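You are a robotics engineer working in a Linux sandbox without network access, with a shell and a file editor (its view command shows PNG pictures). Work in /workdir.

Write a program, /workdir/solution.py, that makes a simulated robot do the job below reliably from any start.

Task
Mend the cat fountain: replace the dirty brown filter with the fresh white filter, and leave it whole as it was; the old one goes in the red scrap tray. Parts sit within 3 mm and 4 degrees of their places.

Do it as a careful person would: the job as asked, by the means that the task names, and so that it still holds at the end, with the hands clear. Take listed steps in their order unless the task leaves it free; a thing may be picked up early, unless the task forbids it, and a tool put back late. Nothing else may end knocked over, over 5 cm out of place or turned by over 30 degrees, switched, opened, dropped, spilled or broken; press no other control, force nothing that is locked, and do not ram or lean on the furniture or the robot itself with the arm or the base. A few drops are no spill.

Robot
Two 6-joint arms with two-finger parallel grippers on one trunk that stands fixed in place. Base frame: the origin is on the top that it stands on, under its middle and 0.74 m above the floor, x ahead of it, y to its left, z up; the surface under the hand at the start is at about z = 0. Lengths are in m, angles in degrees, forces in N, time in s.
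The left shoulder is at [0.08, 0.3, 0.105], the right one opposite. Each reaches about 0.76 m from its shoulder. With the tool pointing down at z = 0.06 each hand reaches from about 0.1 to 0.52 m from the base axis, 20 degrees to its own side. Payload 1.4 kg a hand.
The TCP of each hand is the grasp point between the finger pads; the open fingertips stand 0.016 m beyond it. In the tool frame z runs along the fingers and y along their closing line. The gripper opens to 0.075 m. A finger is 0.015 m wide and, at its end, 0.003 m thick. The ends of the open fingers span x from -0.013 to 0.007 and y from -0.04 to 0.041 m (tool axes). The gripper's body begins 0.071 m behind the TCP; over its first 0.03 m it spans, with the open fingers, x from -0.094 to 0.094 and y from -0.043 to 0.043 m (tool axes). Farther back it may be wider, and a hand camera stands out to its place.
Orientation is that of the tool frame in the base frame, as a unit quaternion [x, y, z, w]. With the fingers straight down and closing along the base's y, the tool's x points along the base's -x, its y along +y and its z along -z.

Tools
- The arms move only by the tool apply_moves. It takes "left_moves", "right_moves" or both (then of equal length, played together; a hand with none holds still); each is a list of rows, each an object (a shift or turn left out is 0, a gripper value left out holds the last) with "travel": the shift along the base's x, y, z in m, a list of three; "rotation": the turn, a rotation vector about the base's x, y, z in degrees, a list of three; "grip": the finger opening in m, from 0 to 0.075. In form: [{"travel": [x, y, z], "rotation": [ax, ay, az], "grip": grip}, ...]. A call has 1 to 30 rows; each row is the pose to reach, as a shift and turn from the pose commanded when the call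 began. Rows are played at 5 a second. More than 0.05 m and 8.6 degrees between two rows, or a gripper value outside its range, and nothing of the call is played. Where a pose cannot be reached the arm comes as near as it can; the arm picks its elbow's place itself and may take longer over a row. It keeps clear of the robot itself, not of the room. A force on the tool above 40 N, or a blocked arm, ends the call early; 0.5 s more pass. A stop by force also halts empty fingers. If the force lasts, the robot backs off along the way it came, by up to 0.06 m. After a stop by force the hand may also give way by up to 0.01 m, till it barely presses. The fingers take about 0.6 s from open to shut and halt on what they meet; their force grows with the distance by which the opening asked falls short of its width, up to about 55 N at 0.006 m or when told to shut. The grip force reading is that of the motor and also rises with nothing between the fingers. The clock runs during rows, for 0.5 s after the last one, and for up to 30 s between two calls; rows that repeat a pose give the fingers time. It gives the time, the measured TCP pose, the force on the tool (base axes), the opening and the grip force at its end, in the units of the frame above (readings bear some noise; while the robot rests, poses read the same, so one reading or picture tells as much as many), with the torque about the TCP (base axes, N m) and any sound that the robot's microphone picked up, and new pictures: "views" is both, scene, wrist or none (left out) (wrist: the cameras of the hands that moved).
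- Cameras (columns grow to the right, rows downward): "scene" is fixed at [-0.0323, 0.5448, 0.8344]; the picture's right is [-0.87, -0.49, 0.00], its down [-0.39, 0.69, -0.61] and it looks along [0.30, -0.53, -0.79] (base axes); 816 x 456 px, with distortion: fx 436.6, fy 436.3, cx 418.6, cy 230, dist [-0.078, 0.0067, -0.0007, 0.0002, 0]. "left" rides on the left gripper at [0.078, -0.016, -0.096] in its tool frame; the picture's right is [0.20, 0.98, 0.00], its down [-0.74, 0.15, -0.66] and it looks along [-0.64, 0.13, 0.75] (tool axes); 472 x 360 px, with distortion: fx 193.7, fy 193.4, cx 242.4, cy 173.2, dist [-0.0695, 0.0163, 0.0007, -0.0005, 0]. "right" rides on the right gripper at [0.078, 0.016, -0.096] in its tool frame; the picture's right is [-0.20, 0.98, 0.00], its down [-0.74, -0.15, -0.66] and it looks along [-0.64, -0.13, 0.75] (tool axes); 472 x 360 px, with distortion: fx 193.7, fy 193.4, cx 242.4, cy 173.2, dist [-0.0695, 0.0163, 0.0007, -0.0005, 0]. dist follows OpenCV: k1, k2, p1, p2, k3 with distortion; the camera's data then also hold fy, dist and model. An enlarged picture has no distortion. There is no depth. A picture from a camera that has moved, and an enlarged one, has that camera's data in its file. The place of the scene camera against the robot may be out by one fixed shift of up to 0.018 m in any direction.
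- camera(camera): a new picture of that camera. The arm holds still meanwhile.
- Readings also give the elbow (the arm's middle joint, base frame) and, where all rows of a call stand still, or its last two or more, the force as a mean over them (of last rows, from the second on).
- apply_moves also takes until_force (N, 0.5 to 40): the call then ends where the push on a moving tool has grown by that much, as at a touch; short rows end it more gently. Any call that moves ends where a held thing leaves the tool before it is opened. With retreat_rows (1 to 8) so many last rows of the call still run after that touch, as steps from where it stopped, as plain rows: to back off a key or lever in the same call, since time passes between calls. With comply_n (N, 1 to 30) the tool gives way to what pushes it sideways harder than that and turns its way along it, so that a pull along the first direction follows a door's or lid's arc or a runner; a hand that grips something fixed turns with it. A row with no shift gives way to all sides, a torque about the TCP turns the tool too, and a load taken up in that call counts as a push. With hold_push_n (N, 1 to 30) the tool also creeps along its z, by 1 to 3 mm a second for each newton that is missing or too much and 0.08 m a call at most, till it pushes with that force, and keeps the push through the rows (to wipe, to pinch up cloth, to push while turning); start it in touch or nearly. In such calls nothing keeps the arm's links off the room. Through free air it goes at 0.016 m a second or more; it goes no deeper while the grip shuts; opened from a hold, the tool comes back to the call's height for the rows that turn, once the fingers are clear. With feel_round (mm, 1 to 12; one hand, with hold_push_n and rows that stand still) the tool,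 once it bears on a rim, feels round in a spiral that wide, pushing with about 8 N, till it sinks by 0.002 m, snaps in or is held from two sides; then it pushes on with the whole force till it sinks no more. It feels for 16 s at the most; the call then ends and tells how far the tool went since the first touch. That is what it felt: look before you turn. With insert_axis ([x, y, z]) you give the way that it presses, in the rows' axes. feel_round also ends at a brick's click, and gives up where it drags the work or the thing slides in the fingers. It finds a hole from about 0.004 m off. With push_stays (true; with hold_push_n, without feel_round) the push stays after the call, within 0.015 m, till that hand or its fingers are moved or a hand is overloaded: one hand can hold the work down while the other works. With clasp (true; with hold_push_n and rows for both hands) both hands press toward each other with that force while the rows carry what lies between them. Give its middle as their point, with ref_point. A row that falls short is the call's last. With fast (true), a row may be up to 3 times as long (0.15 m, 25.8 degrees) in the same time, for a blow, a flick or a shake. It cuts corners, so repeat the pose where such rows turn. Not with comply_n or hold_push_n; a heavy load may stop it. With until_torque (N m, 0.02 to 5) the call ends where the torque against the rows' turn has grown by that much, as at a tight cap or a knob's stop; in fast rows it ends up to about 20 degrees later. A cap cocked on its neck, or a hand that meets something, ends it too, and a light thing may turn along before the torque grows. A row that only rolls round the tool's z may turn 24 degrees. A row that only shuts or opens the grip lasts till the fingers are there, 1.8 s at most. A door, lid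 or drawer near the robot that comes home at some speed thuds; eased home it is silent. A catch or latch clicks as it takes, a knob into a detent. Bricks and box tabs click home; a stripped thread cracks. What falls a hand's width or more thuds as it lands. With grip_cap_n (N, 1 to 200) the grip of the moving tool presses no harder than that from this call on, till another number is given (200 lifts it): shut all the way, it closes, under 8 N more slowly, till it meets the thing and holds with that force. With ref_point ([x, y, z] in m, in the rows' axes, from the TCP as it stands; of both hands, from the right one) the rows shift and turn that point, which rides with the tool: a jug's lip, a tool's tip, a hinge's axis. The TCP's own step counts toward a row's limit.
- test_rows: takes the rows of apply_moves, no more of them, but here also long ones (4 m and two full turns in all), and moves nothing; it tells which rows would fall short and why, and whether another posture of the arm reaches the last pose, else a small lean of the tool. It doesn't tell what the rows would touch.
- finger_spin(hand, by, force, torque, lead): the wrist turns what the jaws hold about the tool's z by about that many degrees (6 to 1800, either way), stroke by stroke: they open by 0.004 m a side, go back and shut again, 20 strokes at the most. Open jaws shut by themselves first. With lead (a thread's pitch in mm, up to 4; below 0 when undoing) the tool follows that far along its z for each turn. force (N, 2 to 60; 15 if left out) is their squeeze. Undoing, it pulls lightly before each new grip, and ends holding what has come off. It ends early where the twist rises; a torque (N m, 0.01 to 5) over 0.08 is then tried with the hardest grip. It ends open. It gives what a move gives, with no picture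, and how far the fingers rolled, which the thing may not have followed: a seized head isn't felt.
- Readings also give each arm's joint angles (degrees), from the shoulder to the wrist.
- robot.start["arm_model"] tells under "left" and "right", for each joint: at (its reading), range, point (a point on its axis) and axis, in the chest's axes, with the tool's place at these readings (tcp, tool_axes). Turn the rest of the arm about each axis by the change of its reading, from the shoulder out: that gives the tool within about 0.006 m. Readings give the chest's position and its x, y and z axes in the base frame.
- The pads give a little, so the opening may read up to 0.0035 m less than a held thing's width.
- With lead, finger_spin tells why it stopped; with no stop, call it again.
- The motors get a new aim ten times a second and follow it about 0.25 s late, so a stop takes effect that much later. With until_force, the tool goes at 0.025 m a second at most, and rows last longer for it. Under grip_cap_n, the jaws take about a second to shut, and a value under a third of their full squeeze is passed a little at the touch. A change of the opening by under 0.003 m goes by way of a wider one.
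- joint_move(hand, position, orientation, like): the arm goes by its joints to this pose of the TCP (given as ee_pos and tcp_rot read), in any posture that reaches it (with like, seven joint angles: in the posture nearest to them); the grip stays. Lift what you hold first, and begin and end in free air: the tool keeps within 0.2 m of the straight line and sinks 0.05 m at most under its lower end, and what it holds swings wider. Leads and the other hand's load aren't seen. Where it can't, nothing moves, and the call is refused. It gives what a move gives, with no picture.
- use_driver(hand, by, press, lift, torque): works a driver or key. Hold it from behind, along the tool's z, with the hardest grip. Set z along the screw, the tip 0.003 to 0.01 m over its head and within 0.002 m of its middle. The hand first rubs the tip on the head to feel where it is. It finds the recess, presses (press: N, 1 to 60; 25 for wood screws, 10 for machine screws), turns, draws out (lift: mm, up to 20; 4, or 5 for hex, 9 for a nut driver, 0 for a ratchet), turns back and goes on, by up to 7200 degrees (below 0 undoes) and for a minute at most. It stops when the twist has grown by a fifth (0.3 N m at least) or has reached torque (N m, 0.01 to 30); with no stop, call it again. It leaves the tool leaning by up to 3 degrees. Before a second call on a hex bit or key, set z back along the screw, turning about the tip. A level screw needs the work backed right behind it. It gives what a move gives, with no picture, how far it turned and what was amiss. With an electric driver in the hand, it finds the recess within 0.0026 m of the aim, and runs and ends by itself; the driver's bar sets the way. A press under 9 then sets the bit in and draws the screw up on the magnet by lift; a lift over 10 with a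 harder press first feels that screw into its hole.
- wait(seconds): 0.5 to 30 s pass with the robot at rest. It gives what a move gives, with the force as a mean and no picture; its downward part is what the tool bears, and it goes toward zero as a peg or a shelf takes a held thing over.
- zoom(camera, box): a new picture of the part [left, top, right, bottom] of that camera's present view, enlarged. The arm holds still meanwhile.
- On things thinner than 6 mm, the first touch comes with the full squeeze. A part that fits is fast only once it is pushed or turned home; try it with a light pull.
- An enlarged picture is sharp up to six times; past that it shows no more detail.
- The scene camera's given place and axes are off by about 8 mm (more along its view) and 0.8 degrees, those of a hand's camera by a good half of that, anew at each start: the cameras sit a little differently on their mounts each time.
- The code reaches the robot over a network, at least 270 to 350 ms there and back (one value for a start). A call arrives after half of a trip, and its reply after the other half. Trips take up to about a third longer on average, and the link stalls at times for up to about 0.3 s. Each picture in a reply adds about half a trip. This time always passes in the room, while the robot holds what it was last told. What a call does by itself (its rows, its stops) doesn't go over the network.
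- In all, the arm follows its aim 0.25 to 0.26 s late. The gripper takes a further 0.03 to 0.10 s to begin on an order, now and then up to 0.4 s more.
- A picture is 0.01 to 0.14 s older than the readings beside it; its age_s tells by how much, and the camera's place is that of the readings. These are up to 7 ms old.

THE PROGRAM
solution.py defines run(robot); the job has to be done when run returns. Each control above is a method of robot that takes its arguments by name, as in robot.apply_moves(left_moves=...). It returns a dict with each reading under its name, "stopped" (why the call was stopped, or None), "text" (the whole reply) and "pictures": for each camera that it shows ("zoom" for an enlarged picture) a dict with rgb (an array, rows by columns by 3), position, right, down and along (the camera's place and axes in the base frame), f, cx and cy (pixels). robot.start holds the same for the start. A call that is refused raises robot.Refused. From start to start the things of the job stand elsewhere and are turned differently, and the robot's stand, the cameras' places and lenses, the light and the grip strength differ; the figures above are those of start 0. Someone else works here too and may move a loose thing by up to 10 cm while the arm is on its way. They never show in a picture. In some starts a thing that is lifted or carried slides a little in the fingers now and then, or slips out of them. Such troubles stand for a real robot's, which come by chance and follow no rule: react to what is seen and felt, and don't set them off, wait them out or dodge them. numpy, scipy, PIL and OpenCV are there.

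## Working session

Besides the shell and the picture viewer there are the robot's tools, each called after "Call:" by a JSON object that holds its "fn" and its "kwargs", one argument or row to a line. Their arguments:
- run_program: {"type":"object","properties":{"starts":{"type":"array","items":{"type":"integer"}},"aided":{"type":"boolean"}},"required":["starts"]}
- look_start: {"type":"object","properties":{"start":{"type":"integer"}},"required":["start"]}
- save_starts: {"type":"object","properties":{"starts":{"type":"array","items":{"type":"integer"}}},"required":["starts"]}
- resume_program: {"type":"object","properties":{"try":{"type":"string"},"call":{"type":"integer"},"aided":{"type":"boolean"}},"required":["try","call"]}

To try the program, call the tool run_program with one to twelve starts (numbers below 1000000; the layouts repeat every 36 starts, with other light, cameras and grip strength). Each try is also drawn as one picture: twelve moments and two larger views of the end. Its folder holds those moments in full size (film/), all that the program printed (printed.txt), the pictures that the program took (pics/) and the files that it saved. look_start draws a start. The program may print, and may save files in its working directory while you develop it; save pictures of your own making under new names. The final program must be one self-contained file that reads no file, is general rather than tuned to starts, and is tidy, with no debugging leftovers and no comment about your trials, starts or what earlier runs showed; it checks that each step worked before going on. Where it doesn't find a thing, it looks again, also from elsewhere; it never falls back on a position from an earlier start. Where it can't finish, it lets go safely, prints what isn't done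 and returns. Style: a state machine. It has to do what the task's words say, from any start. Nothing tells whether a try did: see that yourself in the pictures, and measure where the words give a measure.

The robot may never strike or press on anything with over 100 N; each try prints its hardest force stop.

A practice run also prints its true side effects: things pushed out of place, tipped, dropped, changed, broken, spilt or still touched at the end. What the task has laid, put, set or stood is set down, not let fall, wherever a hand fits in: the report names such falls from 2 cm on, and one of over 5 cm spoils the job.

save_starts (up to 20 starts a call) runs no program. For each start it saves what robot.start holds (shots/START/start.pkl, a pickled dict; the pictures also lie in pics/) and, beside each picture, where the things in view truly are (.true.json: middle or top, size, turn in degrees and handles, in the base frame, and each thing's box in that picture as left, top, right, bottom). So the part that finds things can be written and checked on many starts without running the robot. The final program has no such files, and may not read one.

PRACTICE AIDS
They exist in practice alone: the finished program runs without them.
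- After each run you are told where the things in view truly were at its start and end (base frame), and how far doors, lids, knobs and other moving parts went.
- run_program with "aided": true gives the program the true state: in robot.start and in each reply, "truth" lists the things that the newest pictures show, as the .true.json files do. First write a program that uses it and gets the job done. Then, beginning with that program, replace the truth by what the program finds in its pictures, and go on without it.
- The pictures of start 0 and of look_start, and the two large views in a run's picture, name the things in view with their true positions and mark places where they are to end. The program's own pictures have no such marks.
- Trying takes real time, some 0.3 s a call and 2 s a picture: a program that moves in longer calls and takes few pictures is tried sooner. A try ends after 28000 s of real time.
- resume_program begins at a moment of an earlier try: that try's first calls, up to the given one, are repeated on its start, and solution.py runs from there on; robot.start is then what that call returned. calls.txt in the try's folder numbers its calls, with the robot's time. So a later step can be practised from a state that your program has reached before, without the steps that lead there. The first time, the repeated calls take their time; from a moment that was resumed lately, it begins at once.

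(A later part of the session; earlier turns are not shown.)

Call:
{"fn": "run_program", "kwargs": {
  "starts": [112,113,114,115,116,117,118,119,120,121,122,130],
  "aided": true
}}

```text
start 112: the program ran to its end; ended at 652 s after 427 calls; force stops 0; side effects: none; picture: runs/019_start112/film.png
truly, at the start (base frame, m): fountain basin middle [0.229, -0.016, 0.063], turned -136.0 degrees; fresh white filter middle [0.261, -0.299, 0.013], turned 50.0 degrees; blue fountain dish middle [0.229, -0.016, 0.095], turned -136.0 degrees; daisy spout middle [0.229, -0.016, 0.13], turned -136.0 degrees; scrap tray top [0.261, 0.296, 0.004], turned -115.0 degrees; red scrap tray middle [0.261, 0.296, 0.013], turned -115.0 degrees; leaflet middle [0.523, -0.132, 0.133], turned -86.0 degrees; can of pet food middle [0.65, 0.58, 0.055], turned -82.0 degrees
truly, at the end (base frame, m): fountain basin middle [0.229, -0.016, 0.063], turned -136.0 degrees; blue fountain dish middle [0.229, -0.017, 0.095], turned -136.0 degrees; daisy spout middle [0.229, -0.016, 0.13], turned -137.0 degrees; dirty brown filter middle [0.26, 0.296, 0.017], turned -64.0 degrees; scrap tray top [0.261, 0.296, 0.004], turned -115.0 degrees; red scrap tray middle [0.261, 0.296, 0.013], turned -115.0 degrees; leaflet middle [0.523, -0.132, 0.133], turned -86.0 degrees
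The fountain is whole, with the fresh filter in it; the dirty one lies in the tray.

start 113: the program ran to its end; ended at 675 s after 421 calls; force stops 0; side effects: none; picture: runs/019_start113/film.png
truly, at the start (base frame, m): fountain basin middle [0.255, -0.065, 0.063], turned -85.0 degrees; fresh white filter middle [0.285, -0.424, 0.013], turned 66.0 degrees; blue fountain dish middle [0.255, -0.065, 0.095], turned -85.0 degrees; daisy spout middle [0.255, -0.065, 0.13], turned -85.0 degrees; leaflet middle [0.526, -0.139, 0.133], turned -88.0 degrees; red scrap tray middle [0.296, 0.152, 0.013], turned -95.0 degrees; can of pet food middle [0.65, 0.48, 0.055], turned -82.0 degrees
truly, at the end (base frame, m): fountain basin middle [0.255, -0.065, 0.063], turned -85.0 degrees; blue fountain dish middle [0.256, -0.064, 0.095], turned -85.0 degrees; daisy spout middle [0.255, -0.065, 0.13], turned -85.0 degrees; dirty brown filter middle [0.294, 0.151, 0.017], turned -54.0 degrees; scrap tray top [0.296, 0.152, 0.004], turned -95.0 degrees; red scrap tray middle [0.296, 0.152, 0.013], turned -95.0 degrees; leaflet middle [0.526, -0.139, 0.133], turned -88.0 degrees
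GRASP: the dish has moved
The fountain is whole, with the fresh filter in it; the dirty one lies in the tray.

start 114: the program ran to its end; ended at 622 s after 380 calls; force stops 0; side effects: none; picture: runs/019_start114/film.png
truly, at the start (base frame, m): fountain basin middle [0.238, -0.059, 0.063], turned -70.0 degrees; fresh white filter middle [0.28, -0.316, 0.013], turned 145.0 degrees; blue fountain dish middle [0.238, -0.059, 0.095], turned -70.0 degrees; daisy spout middle [0.238, -0.059, 0.13], turned -70.0 degrees; scrap tray top [0.272, 0.274, 0.004], turned -115.0 degrees; red scrap tray middle [0.272, 0.274, 0.013], turned -115.0 degrees; leaflet middle [0.552, 0.117, 0.133], turned -80.0 degrees; can of pet food middle [0.65, 0.58, 0.055], turned -82.0 degrees
truly, at the end (base frame, m): fountain basin middle [0.238, -0.059, 0.063], turned -70.0 degrees; blue fountain dish middle [0.237, -0.059, 0.095], turned -70.0 degrees; daisy spout middle [0.238, -0.059, 0.13], turned -70.0 degrees; dirty brown filter middle [0.272, 0.275, 0.017], turned -13.0 degrees; scrap tray top [0.272, 0.274, 0.004], turned -115.0 degrees; red scrap tray middle [0.272, 0.274, 0.013], turned -115.0 degrees; leaflet middle [0.552, 0.117, 0.133], turned -80.0 degrees
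The fountain is whole, with the fresh filter in it; the dirty one lies in the tray.

start 115: the program ran to its end; ended at 635 s after 397 calls; force stops 0; side effects: none; picture: runs/019_start115/film.png
truly, at the start (base frame, m): fountain basin middle [0.231, -0.033, 0.063], turned -84.0 degrees; fresh white filter middle [0.304, -0.261, 0.013], turned 76.0 degrees; blue fountain dish middle [0.231, -0.033, 0.095], turned -84.0 degrees; daisy spout middle [0.231, -0.033, 0.13], turned -84.0 degrees; scrap tray top [0.294, 0.297, 0.004], turned -120.0 degrees; red scrap tray middle [0.294, 0.297, 0.013], turned -120.0 degrees; leaflet middle [0.598, -0.006, 0.133], turned -83.0 degrees; can of pet food middle [0.65, 0.58, 0.055], turned -82.0 degrees
truly, at the end (base frame, m): fountain basin middle [0.231, -0.033, 0.063], turned -84.0 degrees; blue fountain dish middle [0.23, -0.034, 0.095], turned -83.0 degrees; daisy spout middle [0.231, -0.033, 0.13], turned -84.0 degrees; dirty brown filter middle [0.294, 0.297, 0.017], turned -22.0 degrees; scrap tray top [0.295, 0.297, 0.004], turned -120.0 degrees; red scrap tray middle [0.295, 0.297, 0.013], turned -120.0 degrees
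The fountain is whole, with the fresh filter in it; the dirty one lies in the tray.

start 116: the program ran to its end; ended at 690 s after 432 calls; force stops 0; side effects: none; picture: runs/019_start116/film.png
truly, at the start (base frame, m): fountain basin middle [0.219, -0.166, 0.063], turned -100.0 degrees; fresh white filter middle [0.245, -0.423, 0.013], turned 38.0 degrees; blue fountain dish middle [0.219, -0.166, 0.095], turned -100.0 degrees; daisy spout middle [0.219, -0.166, 0.13], turned -100.0 degrees; scrap tray top [0.18, 0.071, 0.004], turned -105.0 degrees; leaflet middle [0.582, -0.255, 0.133], turned -96.0 degrees; can of pet food middle [0.65, 0.38, 0.055], turned -82.0 degrees; red scrap tray middle [0.18, 0.071, 0.013], turned -105.0 degrees
truly, at the end (base frame, m): fountain basin middle [0.219, -0.166, 0.063], turned -100.0 degrees; blue fountain dish middle [0.221, -0.165, 0.095], turned -99.0 degrees; daisy spout middle [0.219, -0.166, 0.13], turned -99.0 degrees; dirty brown filter middle [0.18, 0.073, 0.017], turned -69.0 degrees; scrap tray top [0.18, 0.071, 0.004], turned -105.0 degrees; red scrap tray middle [0.18, 0.071, 0.013], turned -105.0 degrees; leaflet middle [0.582, -0.255, 0.133], turned -96.0 degrees
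The fountain is whole, with the fresh filter in it; the dirty one lies in the tray.

start 117: the program ran to its end; ended at 781 s after 501 calls; force stops 0; side effects: none; picture: runs/019_start117/film.png
truly, at the start (base frame, m): fountain basin middle [0.28, -0.06, 0.063], turned -46.0 degrees; fresh white filter middle [0.264, -0.339, 0.013], turned 99.0 degrees; blue fountain dish middle [0.28, -0.06, 0.095], turned -46.0 degrees; daisy spout middle [0.28, -0.06, 0.13], turned -46.0 degrees; scrap tray top [0.265, 0.231, 0.004], turned -86.0 degrees; red scrap tray middle [0.265, 0.231, 0.013], turned -86.0 degrees; leaflet middle [0.587, -0.052, 0.133], turned -92.0 degrees; can of pet food middle [0.65, 0.53, 0.055], turned -82.0 degrees
truly, at the end (base frame, m): fountain basin middle [0.28, -0.06, 0.063], turned -46.0 degrees; blue fountain dish middle [0.281, -0.059, 0.095], turned -46.0 degrees; daisy spout middle [0.28, -0.06, 0.13], turned -46.0 degrees; dirty brown filter middle [0.266, 0.231, 0.017], turned 6.0 degrees; scrap tray top [0.265, 0.231, 0.004], turned -86.0 degrees; red scrap tray middle [0.265, 0.231, 0.013], turned -86.0 degrees; leaflet middle [0.587, -0.052, 0.133], turned -92.0 degrees
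LIFT: the right arm was stopped (stopped in row 9 (right hand): the held thing left the tool; the commanded pose is now the measured one)
LIFT: the right arm was stopped (stopped in row 9 (right hand): the held thing left the tool; the commanded pose is now the measured one)
GRASP: the dish has moved
The fountain is whole, with the fresh filter in it; the dirty one lies in the tray.

start 118: the program ran to its end; ended at 667 s after 402 calls; force stops 0; side effects: none; picture: runs/019_start118/film.png
truly, at the start (base frame, m): fountain basin middle [0.296, 0.016, 0.063], turned -64.0 degrees; fresh white filter middle [0.27, -0.285, 0.013], turned -35.0 degrees; blue fountain dish middle [0.296, 0.016, 0.095], turned -64.0 degrees; daisy spout middle [0.296, 0.016, 0.13], turned -64.0 degrees; scrap tray top [0.257, 0.345, 0.004], turned -103.0 degrees; red scrap tray middle [0.257, 0.345, 0.013], turned -103.0 degrees; leaflet middle [0.579, -0.059, 0.133], turned -88.0 degrees; can of pet food middle [0.65, 0.63, 0.055], turned -82.0 degrees
truly, at the end (base frame, m): fountain basin middle [0.296, 0.016, 0.063], turned -64.0 degrees; blue fountain dish middle [0.296, 0.018, 0.095], turned -64.0 degrees; daisy spout middle [0.296, 0.016, 0.13], turned -64.0 degrees; dirty brown filter middle [0.256, 0.347, 0.017], turned -3.0 degrees; scrap tray top [0.257, 0.345, 0.004], turned -103.0 degrees; red scrap tray middle [0.257, 0.345, 0.013], turned -103.0 degrees; leaflet middle [0.579, -0.059, 0.133], turned -88.0 degrees
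GRASP: the dish has moved
The fountain is whole, with the fresh filter in it; the dirty one lies in the tray.

start 119: the program ran to its end; ended at 659 s after 419 calls; force stops 0; side effects: none; picture: runs/019_start119/film.png
truly, at the start (base frame, m): fountain basin middle [0.267, -0.004, 0.063], turned -71.0 degrees; fresh white filter middle [0.37, -0.262, 0.013], turned 113.0 degrees; blue fountain dish middle [0.267, -0.004, 0.095], turned -71.0 degrees; daisy spout middle [0.267, -0.004, 0.13], turned -71.0 degrees; scrap tray top [0.34, 0.283, 0.004], turned -90.0 degrees; red scrap tray middle [0.34, 0.283, 0.013], turned -90.0 degrees; leaflet middle [0.607, -0.102, 0.133], turned -84.0 degrees; can of pet food middle [0.65, 0.58, 0.055], turned -82.0 degrees
truly, at the end (base frame, m): fountain basin middle [0.267, -0.004, 0.063], turned -71.0 degrees; blue fountain dish middle [0.267, -0.004, 0.095], turned -71.0 degrees; daisy spout middle [0.267, -0.004, 0.13], turned -71.0 degrees; dirty brown filter middle [0.339, 0.285, 0.017], turned -20.0 degrees; scrap tray top [0.34, 0.283, 0.004], turned -90.0 degrees; red scrap tray middle [0.34, 0.283, 0.013], turned -90.0 degrees; leaflet middle [0.607, -0.102, 0.133], turned -84.0 degrees
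The fountain is whole, with the fresh filter in it; the dirty one lies in the tray.

start 120: the program ran to its end; ended at 646 s after 390 calls; force stops 0; side effects: none; picture: runs/019_start120/film.png
truly, at the start (base frame, m): fountain basin middle [0.2, 0.092, 0.063], turned -119.0 degrees; fresh white filter middle [0.168, -0.152, 0.013], turned 149.0 degrees; blue fountain dish middle [0.2, 0.092, 0.095], turned -119.0 degrees; daisy spout middle [0.2, 0.092, 0.13], turned -119.0 degrees; scrap tray top [0.251, 0.393, 0.004], turned -112.0 degrees; red scrap tray middle [0.251, 0.393, 0.013], turned -112.0 degrees; leaflet middle [0.535, 0.126, 0.133], turned -93.0 degrees
truly, at the end (base frame, m): fountain basin middle [0.2, 0.092, 0.063], turned -119.0 degrees; blue fountain dish middle [0.198, 0.093, 0.095], turned -118.0 degrees; daisy spout middle [0.2, 0.092, 0.13], turned -119.0 degrees; dirty brown filter middle [0.251, 0.393, 0.017], turned -23.0 degrees; scrap tray top [0.251, 0.393, 0.004], turned -112.0 degrees; red scrap tray middle [0.251, 0.393, 0.013], turned -112.0 degrees; leaflet middle [0.535, 0.126, 0.133], turned -93.0 degrees
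The fountain is whole, with the fresh filter in it; the dirty one lies in the tray.

start 121: the program ran to its end; ended at 660 s after 423 calls; force stops 0; side effects: none; picture: runs/019_start121/film.png
truly, at the start (base frame, m): fountain basin middle [0.341, 0.009, 0.063], turned -59.0 degrees; fresh white filter middle [0.252, -0.223, 0.013], turned -69.0 degrees; blue fountain dish middle [0.341, 0.009, 0.095], turned -59.0 degrees; daisy spout middle [0.341, 0.009, 0.13], turned -59.0 degrees; scrap tray top [0.275, 0.26, 0.004], turned -102.0 degrees; red scrap tray middle [0.275, 0.26, 0.013], turned -102.0 degrees; leaflet middle [0.615, 0.083, 0.133], turned -87.0 degrees; can of pet food middle [0.65, 0.58, 0.055], turned -82.0 degrees
truly, at the end (base frame, m): fountain basin middle [0.341, 0.009, 0.063], turned -59.0 degrees; blue fountain dish middle [0.341, 0.009, 0.095], turned -59.0 degrees; daisy spout middle [0.341, 0.009, 0.13], turned -59.0 degrees; dirty brown filter middle [0.276, 0.261, 0.017], turned -24.0 degrees; scrap tray top [0.275, 0.26, 0.004], turned -102.0 degrees; red scrap tray middle [0.275, 0.26, 0.013], turned -102.0 degrees
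The fountain is whole, with the fresh filter in it; the dirty one lies in the tray.

start 122: the program ran to its end; ended at 668 s after 420 calls; force stops 0; side effects: none; picture: runs/019_start122/film.png
truly, at the start (base frame, m): fountain basin middle [0.236, 0.003, 0.063], turned -88.0 degrees; fresh white filter middle [0.295, -0.227, 0.013], turned -171.0 degrees; blue fountain dish middle [0.236, 0.003, 0.095], turned -88.0 degrees; daisy spout middle [0.236, 0.003, 0.13], turned -88.0 degrees; scrap tray top [0.4, 0.265, 0.004], turned -115.0 degrees; red scrap tray middle [0.4, 0.265, 0.013], turned -115.0 degrees; leaflet middle [0.523, -0.131, 0.133], turned -83.0 degrees; can of pet food middle [0.65, 0.58, 0.055], turned -82.0 degrees
truly, at the end (base frame, m): fountain basin middle [0.236, 0.003, 0.063], turned -88.0 degrees; blue fountain dish middle [0.236, 0.004, 0.095], turned -88.0 degrees; dirty brown filter middle [0.401, 0.266, 0.017], turned -34.0 degrees; scrap tray top [0.4, 0.265, 0.004], turned -115.0 degrees; red scrap tray middle [0.4, 0.265, 0.013], turned -115.0 degrees; leaflet middle [0.523, -0.131, 0.133], turned -83.0 degrees
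The fountain is whole, with the fresh filter in it; the dirty one lies in the tray.

start 130: the program ran to its end; ended at 632 s after 381 calls; force stops 0; side effects: none; picture: runs/019_start130/film.png
truly, at the start (base frame, m): fountain basin middle [0.236, 0.068, 0.063], turned -148.0 degrees; fresh white filter middle [0.226, -0.159, 0.013], turned -32.0 degrees; blue fountain dish middle [0.236, 0.068, 0.095], turned -148.0 degrees; daisy spout middle [0.236, 0.068, 0.13], turned -148.0 degrees; scrap tray top [0.373, 0.377, 0.004], turned -86.0 degrees; red scrap tray middle [0.373, 0.377, 0.013], turned -86.0 degrees; leaflet middle [0.598, 0.085, 0.133], turned -93.0 degrees
truly, at the end (base frame, m): fountain basin middle [0.236, 0.068, 0.063], turned -148.0 degrees; blue fountain dish middle [0.237, 0.068, 0.095], turned -148.0 degrees; daisy spout middle [0.236, 0.068, 0.13], turned -148.0 degrees; dirty brown filter middle [0.372, 0.38, 0.017], turned -76.0 degrees; scrap tray top [0.373, 0.377, 0.004], turned -86.0 degrees; red scrap tray middle [0.373, 0.377, 0.013], turned -86.0 degrees; leaflet middle [0.598, 0.085, 0.133], turned -93.0 degrees
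The fountain is whole, with the fresh filter in it; the dirty one lies in the tray.
```

```bash
cd /workdir; tail -22 runs/019_start122/log.txt | cut -c1-200; grep -h "watch" runs/019_start120/log.txt runs/019_start130/log.txt;  grep -B12 -A12 "TROUBLE" runs/019_start117/log.txt | cut -c1-180 | head -64
```

```text
   #129 r daisy: [236.4   0.7 126.6] tilt 0.2 yaw 0.7 d=[ 0.4  0.7 -0.1]  [true [237, 4] z 126 tilt 0 yaw -88.0]
   #129 r dish: [236.    0.2  81.2] tilt 0.1 yaw 11.4 d=[-0.2  0.1  0.2]  [true [236, 4] z 80 tilt 0 yaw -88.0]
  => [  0.4   0.5 125.4] tilt 0.1 yaw 0.7
   lower r=0.35: False off [-0.6 -0.8 -1. ] lags [-1.0]
   #130 r daisy: [235.6  -0.2 115.9] tilt 0.4 yaw 0.4 d=[ 0.4  0.7 -0.2]  [true [236, 3] z 115 tilt 0 yaw -88.0]
   #130 r dish: [235.6   0.1  81. ] tilt 0.2 yaw 11.4 d=[-0.4 -0.1 -0.2]  [true [236, 4] z 80 tilt 0 yaw -88.0]
  => [  0.1  -0.3 115. ] tilt 0.6 yaw 0.4
SEAT ('daisy', 'onto the pipe')  call 409 t=648
   #131 r daisy: [235.7  -0.1 116. ] tilt 0.3 yaw 0.6 d=[ 0.  -0.1  0. ]  [true [236, 3] z 115 tilt 0 yaw -88.0]
   #131 r dish: [235.7   0.1  81. ] tilt 0.1 yaw 11.4 d=[0. 0. 0.]  [true [236, 4] z 80 tilt 0 yaw -88.0]
  => [  0.1  -0.2 115. ] tilt 0.4 yaw 0.6
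   !! apply_moves None | heard: snap | snap
   lower r=0.34: False off [-0.7 -1.1  3.9] lags [3.9]
PRESS ('daisy', 'onto the pipe')  call 411 t=651
RELEASE ('daisy', 'onto the pipe')  call 411 t=651
   grip 0.0475 -> 0.0477
CHECK ('daisy', 'onto the pipe')  call 414 t=656
   #132 r daisy: [236.2  -0.4 112.4] tilt 0.2 yaw 0.5 d=[ 1.4  0.8 -0.6]  [true [236, 3] z 112 tilt 0 yaw -88.0]
INSPECT []  call 415 t=656
   #133 l tray: [401.2 261.3  -3.5] tilt 0.4 yaw 63.3 d=[-0.1 -2.6 -3.5]  [true [400, 265] z 0 tilt 0 yaw -115.0]
   #134 l dirty filter: [401.7 261.9   1.6] tilt 0.8 yaw 83.6 d=[-0.1 -2.8  0.1]  [true [401, 266] z 4 tilt 0 yaw -34.0]
END call 420 t=668 pictures 135
   watch left [-13.6   5.8  26. ] gap 0.331
   watch right [ -5.3 -16.2  26. ] gap 0.247
   watch left [ 2.9 19.8 26. ] gap 0.050
   watch right [ -5.2 -16.2  26. ] gap 0.035
   watch left [-13.7   8.5  26. ] gap 0.324
   watch right [ -7.1 -15.5  26. ] gap 0.254
   watch left [-2.5 18.1 26. ] gap 0.037
   watch right [ -7.  -15.5  26. ] gap 0.036
   #83 r dish: [ 150.6 -584.6    3.1] tilt 2.5 yaw -125.4 d=[-1.8 -1.1  0.2]  [true [162, -577] z 0 tilt 0 yaw -164.0]
   plan right ('lean 15', '[285.6 -64.4  80. ] tilt 0.0 yaw -7.2', 'r 0.30 0.33')
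GRASP ('dish', 'onto the pipe')  call 290 t=468
   lower r=0.30: False off [ 2.8 -1.9  2.7] lags [2.3, 3.9, 3.3, 4.0, 2.7]
   #84 r dish: [ 151.3 -583.6    2.9] tilt 2.5 yaw -125.4 d=[ 0.8  0.9 -0.2]  [true [162, -577] z 0 tilt 0 yaw -164.0]
   lower r=0.30: False off [-0.1 -2.4  0.7] lags [2.0, 1.4, 0.7]
   #85 r dish: [ 151.4 -583.3    2.4] tilt 2.3 yaw -125.5 d=[ 0.1  0.3 -0.4]  [true [162, -577] z 0 tilt 0 yaw -164.0]
   #86 r dish: [ 151.8 -583.4    3.3] tilt 2.3 yaw -125.6 d=[ 0.4 -0.1  0.9]  [true [162, -577] z 0 tilt 0 yaw -164.0]
   #87 r dish: [ 151.7 -583.4    3. ] tilt 2.3 yaw -125.5 d=[-0.1  0.  -0.4]  [true [162, -577] z 0 tilt 0 yaw -164.0]
   grip 0.0000 -> 0.0394
LIFT ('dish', 'onto the pipe')  call 315 t=505
   !! apply_moves stopped in row 9 (right hand): the held thing left the tool; the commanded pose is now the measured one | stopped in row 9 (right hand): the held thing left the t
  TROUBLE Trouble('the right arm was stopped (stopped in row 9 (right hand): the held thing left the tool; the commanded pose is now the measured one)')
FIND ('dish', 'onto the pipe')  call 316 t=508
   grip 0.0586 -> 0.0582
   #88 r dish: [ 148.8 -583.9    3. ] tilt 2.3 yaw -126.2 d=[-2.   0.7  3. ]  [true [162, -575] z 0 tilt 0 yaw -165.0]
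PLAN ('dish', 'onto the pipe')  call 319 t=513
   plan right ('lean 15', '[285.6 -64.4  80. ] tilt 0.0 yaw -7.2', 'r 0.30 0.33')
APPROACH ('dish', 'onto the pipe')  call 321 t=513
   #89 r dish: [ 150.5 -583.     2.8] tilt 2.5 yaw -126.0 d=[ 1.6  0.9 -0.2]  [true [162, -575] z 0 tilt 0 yaw -165.0]
   plan right ('lean 15', '[285.6 -64.4  80. ] tilt 0.0 yaw -7.2', 'r 0.30 0.33')
GRASP ('dish', 'onto the pipe')  call 325 t=518
   lower r=0.29: False off [ 0.4  0.1 -0.1] lags [-0.2, -1.6, 1.3, -3.4, -0.1]
   #90 r dish: [ 151.8 -582.2    3.1] tilt 2.5 yaw -126.0 d=[1.4 0.8 0.2]  [true [162, -575] z 0 tilt 0 yaw -165.0]
   lower r=0.29: False off [-1.6  0.8 -2.8] lags [-3.3, -0.3, -2.8]
   #91 r dish: [ 152.2 -581.8    3.1] tilt 2.5 yaw -126.1 d=[ 0.3  0.4 -0. ]  [true [162, -575] z 0 tilt 0 yaw -165.0]
   #92 r dish: [ 151.4 -582.3    2.9] tilt 2.3 yaw -126.2 d=[-0.7 -0.5 -0.2]  [true [162, -575] z 0 tilt 0 yaw -165.0]
   #93 r dish: [ 151.3 -582.3    3. ] tilt 2.4 yaw -126.3 d=[-0.2 -0.1  0.1]  [true [162, -575] z 0 tilt 0 yaw -165.0]
   grip 0.0000 -> 0.0389
LIFT ('dish', 'onto the pipe')  call 347 t=550
   !! apply_moves stopped in row 9 (right hand): the held thing left the tool; the commanded pose is now the measured one | stopped in row 9 (right hand): the held thing left the t
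  TROUBLE Trouble('the right arm was stopped (stopped in row 9 (right hand): the held thing left the tool; the commanded pose is now the measured one)')
FIND ('dish', 'onto the pipe')  call 348 t=552
   grip 0.0586 -> 0.0583
   #94 r dish: [ 148.5 -582.1    2.9] tilt 2.3 yaw -126.4 d=[-3.9 -0.8  2.9]  [true [161, -574] z 0 tilt 0 yaw -165.0]
PLAN ('dish', 'onto the pipe')  call 351 t=558
   plan right ('lean 15', '[285.6 -64.4  80. ] tilt 0.0 yaw -7.2', 'r 0.30 0.33')
APPROACH ('dish', 'onto the pipe')  call 353 t=558
   #95 r dish: [ 150.8 -581.2    2.9] tilt 2.3 yaw -126.2 d=[ 2.3  0.9 -0.1]  [true [161, -574] z 0 tilt 0 yaw -165.0]
   plan right ('lean 15', '[285.6 -64.4  80. ] tilt 0.0 yaw -7.2', 'r 0.30 0.33')
GRASP ('dish', 'onto the pipe')  call 357 t=562
   lower r=0.29: False off [ 1.  -1.5 -1.6] lags [-0.5, -0.7, 1.5, -2.5, -1.6]
   #96 r dish: [  77.7 -610.2    6.4] tilt 2.5 yaw -126.0 d=[-73.2 -29.    3.5]  [true [88, -605] z 0 tilt 0 yaw -165.0]
  TROUBLE Trouble('the dish has moved')
FIND ('dish', 'onto the pipe')  call 365 t=576
   grip 0.0586 -> 0.0587
   #97 r dish: [  73.3 -610.7    5.2] tilt 2.4 yaw -126.2 d=[-4.4 -0.6 -1.2]  [true [88, -605] z 0 tilt 0 yaw -165.0]
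PLAN ('dish', 'onto the pipe')  call 368 t=582
   plan right ('lean 15', '[285.6 -64.4  80. ] tilt 0.0 yaw -7.2', 'r 0.31 0.33')
APPROACH ('dish', 'onto the pipe')  call 370 t=582
   #98 r dish: [  75.5 -610.6    5.1] tilt 2.5 yaw -126.0 d=[ 2.2  0.1 -0.1]  [true [88, -605] z 0 tilt 0 yaw -165.0]
   plan right ('lean 15', '[285.6 -64.4  80. ] tilt 0.0 yaw -7.2', 'r 0.31 0.33')
GRASP ('dish', 'onto the pipe')  call 374 t=586
   lower r=0.31: False off [ 1.4 -2.5  0.9] lags [-0.2, 1.4, 1.6, -0.8, 0.9]
   #99 r dish: [  77.4 -610.1    5.1] tilt 2.5 yaw -125.9 d=[1.9 0.5 0. ]  [true [88, -605] z 0 tilt 0 yaw -165.0]
   lower r=0.31: False off [-0.  -1.7 -1. ] lags [-0.0, -0.2, -1.0]
```

View /workdir/runs/019_start122/film.png

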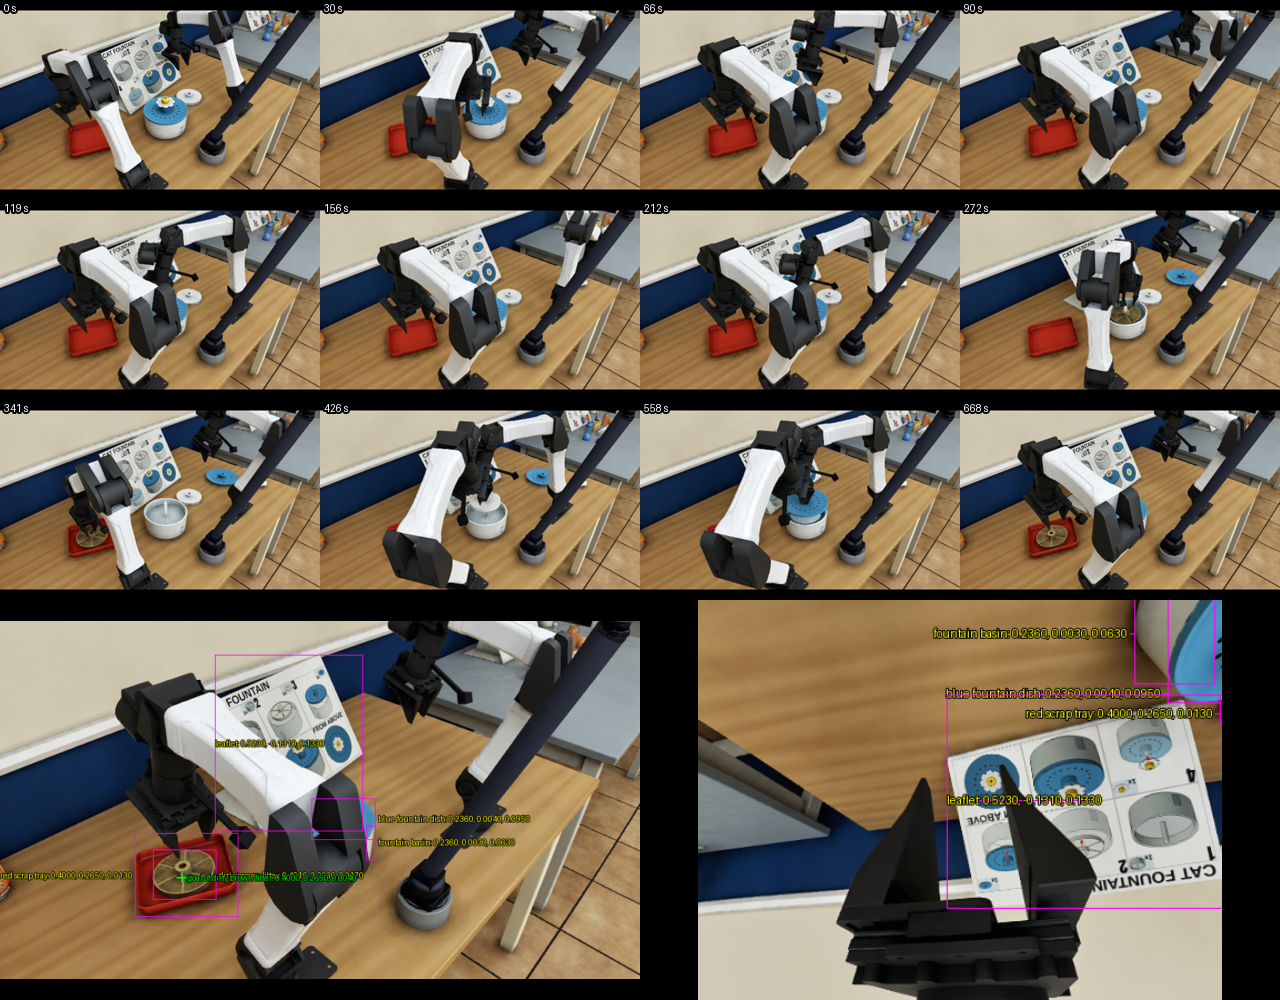

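```bash
cd /workdir; cp -r dev/src dev/src_019; cp solution.py dev/sol_019.py
```

```text
(no output)
```

Call:
{"fn": "run_program", "kwargs": {
  "starts": [123,124,126,127,128,129,131,132,133,134,135,139],
  "aided": true
}}

```text
start 123: the program ran to its end; ended at 606 s after 383 calls; force stops 0; side effects: none; picture: runs/020_start123/film.png
truly, at the start (base frame, m): fountain basin middle [0.269, -0.038, 0.063], turned -103.0 degrees; fresh white filter middle [0.274, -0.277, 0.013], turned -130.0 degrees; blue fountain dish middle [0.269, -0.038, 0.095], turned -103.0 degrees; daisy spout middle [0.269, -0.038, 0.13], turned -103.0 degrees; scrap tray top [0.295, 0.225, 0.004], turned -85.0 degrees; red scrap tray middle [0.295, 0.225, 0.013], turned -85.0 degrees; leaflet middle [0.568, -0.066, 0.133], turned -88.0 degrees; can of pet food middle [0.6, 0.53, 0.055], turned -82.0 degrees
truly, at the end (base frame, m): fountain basin middle [0.269, -0.038, 0.063], turned -103.0 degrees; blue fountain dish middle [0.269, -0.039, 0.095], turned -103.0 degrees; daisy spout middle [0.269, -0.038, 0.13], turned -103.0 degrees; dirty brown filter middle [0.293, 0.225, 0.017], turned -59.0 degrees; scrap tray top [0.296, 0.226, 0.004], turned -85.0 degrees; red scrap tray middle [0.296, 0.226, 0.013], turned -85.0 degrees; leaflet middle [0.568, -0.066, 0.133], turned -88.0 degrees
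The fountain is whole, with the fresh filter in it; the dirty one lies in the tray.

start 124: the program ran to its end; ended at 607 s after 390 calls; force stops 0; side effects: none; picture: runs/020_start124/film.png
truly, at the start (base frame, m): fountain basin middle [0.331, -0.052, 0.063], turned -58.0 degrees; fresh white filter middle [0.363, -0.333, 0.013], turned 158.0 degrees; blue fountain dish middle [0.331, -0.052, 0.095], turned -58.0 degrees; daisy spout middle [0.331, -0.052, 0.13], turned -58.0 degrees; scrap tray top [0.332, 0.231, 0.004], turned -86.0 degrees; red scrap tray middle [0.332, 0.231, 0.013], turned -86.0 degrees; leaflet middle [0.592, -0.138, 0.133], turned -85.0 degrees; can of pet food middle [0.65, 0.53, 0.055], turned -82.0 degrees
truly, at the end (base frame, m): fountain basin middle [0.331, -0.052, 0.063], turned -58.0 degrees; blue fountain dish middle [0.331, -0.052, 0.095], turned -58.0 degrees; daisy spout middle [0.331, -0.052, 0.13], turned -58.0 degrees; dirty brown filter middle [0.332, 0.23, 0.017], turned -19.0 degrees; scrap tray top [0.332, 0.231, 0.004], turned -86.0 degrees; red scrap tray middle [0.332, 0.231, 0.013], turned -86.0 degrees; leaflet middle [0.592, -0.138, 0.133], turned -85.0 degrees
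The fountain is whole, with the fresh filter in it; the dirty one lies in the tray.

start 126: the program ran to its end; ended at 603 s after 409 calls; force stops 0; side effects: none; picture: runs/020_start126/film.png
truly, at the start (base frame, m): fountain basin middle [0.299, 0.009, 0.063], turned -99.0 degrees; fresh white filter middle [0.411, -0.217, 0.013], turned -34.0 degrees; blue fountain dish middle [0.299, 0.009, 0.095], turned -99.0 degrees; daisy spout middle [0.299, 0.009, 0.13], turned -99.0 degrees; scrap tray top [0.268, 0.275, 0.004], turned -107.0 degrees; red scrap tray middle [0.268, 0.275, 0.013], turned -107.0 degrees; leaflet middle [0.618, -0.11, 0.133], turned -88.0 degrees; can of pet food middle [0.65, 0.58, 0.055], turned -82.0 degrees
truly, at the end (base frame, m): fountain basin middle [0.299, 0.009, 0.063], turned -99.0 degrees; blue fountain dish middle [0.298, 0.008, 0.095], turned -98.0 degrees; daisy spout middle [0.299, 0.009, 0.13], turned -99.0 degrees; dirty brown filter middle [0.267, 0.277, 0.017], turned -44.0 degrees; scrap tray top [0.268, 0.275, 0.004], turned -107.0 degrees; red scrap tray middle [0.268, 0.275, 0.013], turned -107.0 degrees; leaflet middle [0.618, -0.11, 0.133], turned -88.0 degrees
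The fountain is whole, with the fresh filter in it; the dirty one lies in the tray.

start 127: the program ran to its end; ended at 589 s after 391 calls; force stops 0; side effects: none; picture: runs/020_start127/film.png
truly, at the start (base frame, m): fountain basin middle [0.289, 0.001, 0.063], turned -94.0 degrees; fresh white filter middle [0.238, -0.227, 0.013], turned -124.0 degrees; blue fountain dish middle [0.289, 0.001, 0.095], turned -94.0 degrees; daisy spout middle [0.289, 0.001, 0.13], turned -94.0 degrees; scrap tray top [0.302, 0.226, 0.004], turned -98.0 degrees; red scrap tray middle [0.302, 0.226, 0.013], turned -98.0 degrees; leaflet middle [0.519, 0.068, 0.133], turned -90.0 degrees; can of pet food middle [0.6, 0.63, 0.055], turned -82.0 degrees
truly, at the end (base frame, m): fountain basin middle [0.289, 0.001, 0.063], turned -94.0 degrees; blue fountain dish middle [0.289, 0.001, 0.095], turned -94.0 degrees; daisy spout middle [0.289, 0.001, 0.13], turned -94.0 degrees; dirty brown filter middle [0.304, 0.227, 0.017], turned -56.0 degrees; scrap tray top [0.302, 0.226, 0.004], turned -98.0 degrees; red scrap tray middle [0.302, 0.226, 0.013], turned -98.0 degrees; leaflet middle [0.519, 0.068, 0.133], turned -90.0 degrees
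GRASP: the dish has moved
The fountain is whole, with the fresh filter in it; the dirty one lies in the tray.

start 128: the program ran to its end; ended at 642 s after 422 calls; force stops 0; side effects: none; picture: runs/020_start128/film.png
truly, at the start (base frame, m): fountain basin middle [0.318, -0.077, 0.063], turned -107.0 degrees; fresh white filter middle [0.333, -0.327, 0.013], turned -39.0 degrees; blue fountain dish middle [0.318, -0.077, 0.095], turned -107.0 degrees; daisy spout middle [0.318, -0.077, 0.13], turned -107.0 degrees; scrap tray top [0.329, 0.294, 0.004], turned -90.0 degrees; red scrap tray middle [0.329, 0.294, 0.013], turned -90.0 degrees; leaflet middle [0.607, 0.063, 0.133], turned -92.0 degrees; can of pet food middle [0.65, 0.58, 0.055], turned -82.0 degrees
truly, at the end (base frame, m): fountain basin middle [0.318, -0.077, 0.063], turned -107.0 degrees; blue fountain dish middle [0.319, -0.076, 0.095], turned -107.0 degrees; daisy spout middle [0.318, -0.077, 0.13], turned -107.0 degrees; dirty brown filter middle [0.328, 0.296, 0.017], turned -52.0 degrees; scrap tray top [0.329, 0.294, 0.004], turned -90.0 degrees; red scrap tray middle [0.329, 0.294, 0.013], turned -90.0 degrees
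GRASP: the dish has moved
The fountain is whole, with the fresh filter in it; the dirty one lies in the tray.

start 129: the program ran to its end; ended at 635 s after 422 calls; force stops 0; side effects: none; picture: runs/020_start129/film.png
truly, at the start (base frame, m): fountain basin middle [0.252, 0.017, 0.063], turned -87.0 degrees; fresh white filter middle [0.325, -0.193, 0.013], turned -173.0 degrees; blue fountain dish middle [0.252, 0.017, 0.095], turned -87.0 degrees; daisy spout middle [0.252, 0.017, 0.13], turned -87.0 degrees; scrap tray top [0.241, 0.334, 0.004], turned -115.0 degrees; red scrap tray middle [0.241, 0.334, 0.013], turned -115.0 degrees; leaflet middle [0.554, -0.052, 0.133], turned -94.0 degrees; can of pet food middle [0.65, 0.63, 0.055], turned -82.0 degrees
truly, at the end (base frame, m): fountain basin middle [0.252, 0.017, 0.063], turned -87.0 degrees; blue fountain dish middle [0.251, 0.018, 0.095], turned -87.0 degrees; daisy spout middle [0.252, 0.017, 0.13], turned -87.0 degrees; dirty brown filter middle [0.241, 0.336, 0.017], turned 1.0 degrees; scrap tray top [0.241, 0.334, 0.004], turned -115.0 degrees; red scrap tray middle [0.241, 0.334, 0.013], turned -115.0 degrees; leaflet middle [0.554, -0.052, 0.133], turned -94.0 degrees
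GRASP: the daisy has moved
The fountain is whole, with the fresh filter in it; the dirty one lies in the tray.

start 131: the program ran to its end; ended at 604 s after 359 calls; force stops 0; side effects: none; picture: runs/020_start131/film.png
truly, at the start (base frame, m): fountain basin middle [0.219, 0.027, 0.063], turned -45.0 degrees; fresh white filter middle [0.27, -0.263, 0.013], turned -12.0 degrees; blue fountain dish middle [0.219, 0.027, 0.095], turned -45.0 degrees; daisy spout middle [0.219, 0.027, 0.13], turned -45.0 degrees; scrap tray top [0.331, 0.285, 0.004], turned -96.0 degrees; red scrap tray middle [0.331, 0.285, 0.013], turned -96.0 degrees; leaflet middle [0.556, 0.076, 0.133], turned -87.0 degrees; can of pet food middle [0.6, 0.63, 0.055], turned -82.0 degrees
truly, at the end (base frame, m): fountain basin middle [0.219, 0.027, 0.063], turned -45.0 degrees; blue fountain dish middle [0.219, 0.026, 0.095], turned -45.0 degrees; daisy spout middle [0.219, 0.027, 0.13], turned -44.0 degrees; dirty brown filter middle [0.331, 0.285, 0.017], turned 15.0 degrees; scrap tray top [0.332, 0.285, 0.004], turned -96.0 degrees; red scrap tray middle [0.332, 0.285, 0.013], turned -96.0 degrees; leaflet middle [0.556, 0.076, 0.133], turned -87.0 degrees
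The fountain is whole, with the fresh filter in it; the dirty one lies in the tray.

start 132: the program ran to its end; ended at 597 s after 367 calls; force stops 0; side effects: none; picture: runs/020_start132/film.png
truly, at the start (base frame, m): fountain basin middle [0.232, 0.041, 0.063], turned -84.0 degrees; fresh white filter middle [0.336, -0.231, 0.013], turned -88.0 degrees; blue fountain dish middle [0.232, 0.041, 0.095], turned -84.0 degrees; daisy spout middle [0.232, 0.041, 0.13], turned -84.0 degrees; scrap tray top [0.259, 0.334, 0.004], turned -113.0 degrees; red scrap tray middle [0.259, 0.334, 0.013], turned -113.0 degrees; leaflet middle [0.577, 0.019, 0.133], turned -81.0 degrees
truly, at the end (base frame, m): fountain basin middle [0.232, 0.041, 0.063], turned -84.0 degrees; blue fountain dish middle [0.231, 0.042, 0.095], turned -84.0 degrees; daisy spout middle [0.232, 0.041, 0.13], turned -83.0 degrees; dirty brown filter middle [0.258, 0.335, 0.017], turned -7.0 degrees; scrap tray top [0.259, 0.334, 0.004], turned -113.0 degrees; red scrap tray middle [0.259, 0.334, 0.013], turned -113.0 degrees
The fountain is whole, with the fresh filter in it; the dirty one lies in the tray.

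start 133: the program ran to its end; ended at 685 s after 432 calls; force stops 0; side effects: none; picture: runs/020_start133/film.png
truly, at the start (base frame, m): fountain basin middle [0.232, -0.036, 0.063], turned -121.0 degrees; fresh white filter middle [0.233, -0.311, 0.013], turned 73.0 degrees; blue fountain dish middle [0.232, -0.036, 0.095], turned -121.0 degrees; daisy spout middle [0.232, -0.036, 0.13], turned -121.0 degrees; scrap tray top [0.289, 0.228, 0.004], turned -117.0 degrees; red scrap tray middle [0.289, 0.228, 0.013], turned -117.0 degrees; leaflet middle [0.482, -0.131, 0.133], turned -94.0 degrees; can of pet food middle [0.55, 0.58, 0.055], turned -82.0 degrees
truly, at the end (base frame, m): fountain basin middle [0.232, -0.036, 0.063], turned -121.0 degrees; blue fountain dish middle [0.233, -0.035, 0.095], turned -121.0 degrees; daisy spout middle [0.232, -0.036, 0.13], turned -165.0 degrees; dirty brown filter middle [0.287, 0.23, 0.017], turned -76.0 degrees; scrap tray top [0.289, 0.228, 0.004], turned -117.0 degrees; red scrap tray middle [0.289, 0.228, 0.013], turned -117.0 degrees; leaflet middle [0.482, -0.131, 0.133], turned -94.0 degrees
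CARRY: the right arm was stopped (stopped in row 22 (right hand): the held thing left the tool; the commanded pose is now the measured one)
The fountain is whole, with the fresh filter in it; the dirty one lies in the tray.

start 134: the program ran to its end; ended at 742 s after 510 calls; force stops 0; side effects: none; picture: runs/020_start134/film.png
truly, at the start (base frame, m): fountain basin middle [0.264, 0.054, 0.063], turned -95.0 degrees; fresh white filter middle [0.318, -0.22, 0.013], turned -172.0 degrees; blue fountain dish middle [0.264, 0.054, 0.095], turned -95.0 degrees; daisy spout middle [0.264, 0.054, 0.13], turned -95.0 degrees; scrap tray top [0.235, 0.324, 0.004], turned -71.0 degrees; red scrap tray middle [0.235, 0.324, 0.013], turned -71.0 degrees; leaflet middle [0.577, 0.176, 0.133], turned -76.0 degrees; can of pet food middle [0.65, 0.63, 0.055], turned -82.0 degrees
truly, at the end (base frame, m): fountain basin middle [0.264, 0.054, 0.063], turned -95.0 degrees; blue fountain dish middle [0.264, 0.053, 0.095], turned -95.0 degrees; daisy spout middle [0.264, 0.054, 0.13], turned -94.0 degrees; dirty brown filter middle [0.234, 0.325, 0.017], turned -11.0 degrees; scrap tray top [0.235, 0.325, 0.004], turned -72.0 degrees; red scrap tray middle [0.235, 0.325, 0.013], turned -72.0 degrees; leaflet middle [0.577, 0.176, 0.133], turned -76.0 degrees
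LIFT: the left arm was stopped (stopped in row 9 (left hand): the held thing left the tool; the commanded pose is now the measured one)
LIFT: the left arm was stopped (stopped in row 1 (left hand): the held thing left the tool; the commanded pose is now the measured one)
The fountain is whole, with the fresh filter in it; the dirty one lies in the tray.

start 135: the program ran to its end; ended at 652 s after 418 calls; force stops 0; side effects: none; picture: runs/020_start135/film.png
truly, at the start (base frame, m): fountain basin middle [0.265, -0.041, 0.063], turned -86.0 degrees; fresh white filter middle [0.303, -0.277, 0.013], turned -112.0 degrees; blue fountain dish middle [0.265, -0.041, 0.095], turned -86.0 degrees; daisy spout middle [0.265, -0.041, 0.13], turned -86.0 degrees; scrap tray top [0.279, 0.246, 0.004], turned -97.0 degrees; red scrap tray middle [0.279, 0.246, 0.013], turned -97.0 degrees; leaflet middle [0.596, -0.089, 0.133], turned -99.0 degrees; can of pet food middle [0.65, 0.58, 0.055], turned -82.0 degrees
truly, at the end (base frame, m): fountain basin middle [0.265, -0.041, 0.063], turned -86.0 degrees; blue fountain dish middle [0.265, -0.041, 0.095], turned -85.0 degrees; daisy spout middle [0.265, -0.041, 0.13], turned -86.0 degrees; dirty brown filter middle [0.279, 0.246, 0.017], turned -39.0 degrees; scrap tray top [0.279, 0.247, 0.004], turned -97.0 degrees; red scrap tray middle [0.279, 0.247, 0.013], turned -97.0 degrees; leaflet middle [0.596, -0.089, 0.133], turned -99.0 degrees
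LIFT: the right arm was stopped (stopped in row 19 (right hand): the held thing left the tool; the commanded pose is now the measured one)
CARRY: the right arm was stopped (stopped in row 23 (right hand): the held thing left the tool; the commanded pose is now the measured one)
The fountain is whole, with the fresh filter in it; the dirty one lies in the tray.

start 139: the program ran to its end; ended at 695 s after 505 calls; force stops 0; side effects: none; picture: runs/020_start139/film.png
truly, at the start (base frame, m): fountain basin middle [0.374, 0.211, 0.063], turned -120.0 degrees; fresh white filter middle [0.208, 0.078, 0.013], turned -139.0 degrees; blue fountain dish middle [0.374, 0.211, 0.095], turned -120.0 degrees; daisy spout middle [0.374, 0.211, 0.13], turned -120.0 degrees; scrap tray top [0.518, 0.462, 0.004], turned -158.0 degrees; red scrap tray middle [0.518, 0.462, 0.013], turned -158.0 degrees; leaflet middle [0.677, 0.094, 0.133], turned -148.0 degrees
truly, at the end (base frame, m): fountain basin middle [0.374, 0.212, 0.063], turned -120.0 degrees; blue fountain dish middle [0.373, 0.212, 0.095], turned -120.0 degrees; daisy spout middle [0.374, 0.212, 0.13], turned -121.0 degrees; dirty brown filter middle [0.52, 0.464, 0.017], turned -83.0 degrees; scrap tray top [0.519, 0.462, 0.004], turned -158.0 degrees; red scrap tray middle [0.519, 0.462, 0.013], turned -158.0 degrees
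LIFT: the left arm was stopped (stopped in row 15 (left hand): the held thing left the tool; the commanded pose is now the measured one)
The fountain is whole, with the fresh filter in it; the dirty one lies in the tray.
```

```bash
cd /workdir; sed -n '/INJECT/,$p' runs/018_start12/log.txt | grep -v "None guess" | cut -c1-150 | head -36; echo; sed -n '/INJECT/,$p' runs/018_start13/log.txt | grep -v "None guess\|test:" | cut -c1-150 | head -24
```

```text
  INJECT fresh filter d=0.059
   grip 0.0000 -> 0.0000
  TROUBLE Trouble('the fresh filter slipped out of the fingers')
FIND ('fresh filter', 'onto the pipe')  call 243 t=391
   grip 0.0505 -> 0.0504
   #86 l fresh filter~: [202.1 126.1  78.9] tilt 12.4 yaw 23.1 d=[-25.9  22.1  22.9]  [true [181, -18] z -2 tilt 69 yaw 166.0]
   #102 r fresh filter~: [177.8  -1.5  55.5] tilt 30.2 yaw -16.9 d=[ 5.8 10.5 -0.5]  [true [181, -18] z -2 tilt 69 yaw 166.0]
PLAN ('fresh filter', 'onto the pipe')  call 287 t=488
   plan left ('lean 15', '[186.3  97.2  56. ] tilt 0.0 yaw 1.7', 'r 0.32 0.24')
APPROACH ('fresh filter', 'onto the pipe')  call 290 t=497
  TROUBLE Trouble("the fresh filter isn't where it was")
FIND ('fresh filter', 'onto the pipe')  call 297 t=503
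   grip 0.0505 -> 0.0507
   #115 r fresh filter~: [176.9  -1.5  57.1] tilt 69.0 yaw -9.3 d=[ 0.9 -0.2  2.5]  [true [181, -18] z -2 tilt 69 yaw 166.0]
PLAN ('fresh filter', 'onto the pipe')  call 307 t=525
PICK_UP ('fresh filter', 'onto the pipe')  call 307 t=525
   turn plan right None
   turn plan left ('tool tilt 21', '[173.  -41.3 196.3] tilt 64.3 yaw -7.1', '[ 167.  -148.2   31.5] tilt 30.0 yaw 33.4')
   #116 l fresh filter: [175.2  -2.6  60.7] tilt 68.1 yaw -13.5 d=[-1.7 -1.1  3.6]  [true [181, -18] z -2 tilt 69 yaw 166.0]
   lower r=0.31: False off [ 0.7 -0.6  1.3] lags [1.6, 1.4, 1.3]
   grip 0.0000 -> 0.0112
TURN_OVER ('fresh filter', 'onto the pipe')  call 317 t=562
   lower r=0.41: True off [ 0.6 -5.8 37.2] lags [0.7, 1.6, 4.6, 7.7, 9.1, 13.6]
   grip 0.0750 -> 0.0749
FIND ('fresh filter', 'onto the pipe')  call 328 t=586
   grip 0.0505 -> 0.0509
   #117 r fresh filter: [ 166.9 -157.    -3.3] tilt 0.7 yaw 32.4 d=[-0.1 -8.8 -3.3]  [true [168, -160] z 0 tilt 0 yaw -148.0]
PLAN ('fresh filter', 'onto the pipe')  call 332 t=600
   test: right hand would fall short: row 14, 15 (row 14: the arm would meet the robot's body; short by 0.004 m and 0.0 degrees; no clear posture reac
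   test: right hand would fall short: row 10, 11, 12, 13, 14, 15 (row 10: the arm would meet the robot's body; short by 0.016 m and 0.0 degrees; no cl
   plan right ('lean 15', '[186.3  97.2  56. ] tilt 0.0 yaw 61.7', 'r 0.18 0.42')
APPROACH ('fresh filter', 'onto the pipe')  call 338 t=603
   #118 r fresh filter: [ 167.4 -158.8   -3.9] tilt 0.7 yaw 35.4 d=[ 0.5 -1.8 -0.6]  [true [168, -160] z 0 tilt 0 yaw -148.0]
   test: right hand would fall short: row 10, 11, 12, 13, 14, 15 (row 10: the arm would meet the robot's body; short by 0.017 m and 0.0 degrees; no cl
   test: right hand would fall short: row 14, 15 (row 14: the arm would meet the robot's body; short by 0.005 m and 0.0 degrees; no clear posture reac
   test: right hand would fall short: row 11, 12, 13, 14, 15 (row 11: the arm would meet the robot's body; short by 0.006 m and 0.0 degrees; no clear 

  INJECT dirty filter d=0.050
   grip 0.0000 -> 0.0000
  TROUBLE Trouble('the dirty filter slipped out of the fingers')
FIND ('dirty filter', 'into the tray')  call 193 t=308
   grip 0.0505 -> 0.0500
   #60 l dirty filter~: [344.5   4.2 115.8] tilt 97.7 yaw 36.1 d=[  6.4 -11.4  -3.2]  [true [333, 10] z 64 tilt 38 yaw -67.0]
PLAN ('dirty filter', 'into the tray')  call 201 t=312
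PICK_UP ('dirty filter', 'into the tray')  call 201 t=312
   turn plan left ('tool tilt 29', '[336.1  43.3 204.1] tilt 102.9 yaw 33.1', '[281.2 263.6  31.5] tilt 30.0 yaw -74.3')
   lower r=0.39: False off [ 0.9 -3.4 -0.5] lags [2.7, 0.7, -0.5]
   grip 0.0000 -> 0.0003
  TROUBLE Trouble('the fingers missed the dirty filter')
FIND ('dirty filter', 'into the tray')  call 213 t=343
   grip 0.0505 -> 0.0508
   #66 l dirty filter~: [349.9   6.7 117.3] tilt 57.4 yaw -4.1 d=[  4.2 -10.5   0.5]  [true [333, 10] z 64 tilt 38 yaw -67.0]
PLAN ('dirty filter', 'into the tray')  call 220 t=353
PICK_UP ('dirty filter', 'into the tray')  call 220 t=353
   turn plan left None
   turn plan right ('tool tilt 40', '[379.8  33.3 192.8] tilt 57.4 yaw -4.1', '[281.2 263.6  31.5] tilt 30.0 yaw -36.4')
   lower r=0.39: False off [-1.6 -0.2 -4. ] lags [-1.9, -1.5, -4.0]
   grip 0.0000 -> 0.0001
  TROUBLE Trouble('the fingers missed the dirty filter')
FIND ('dirty filter', 'into the tray')  call 233 t=385
   grip 0.0505 -> 0.0507
```

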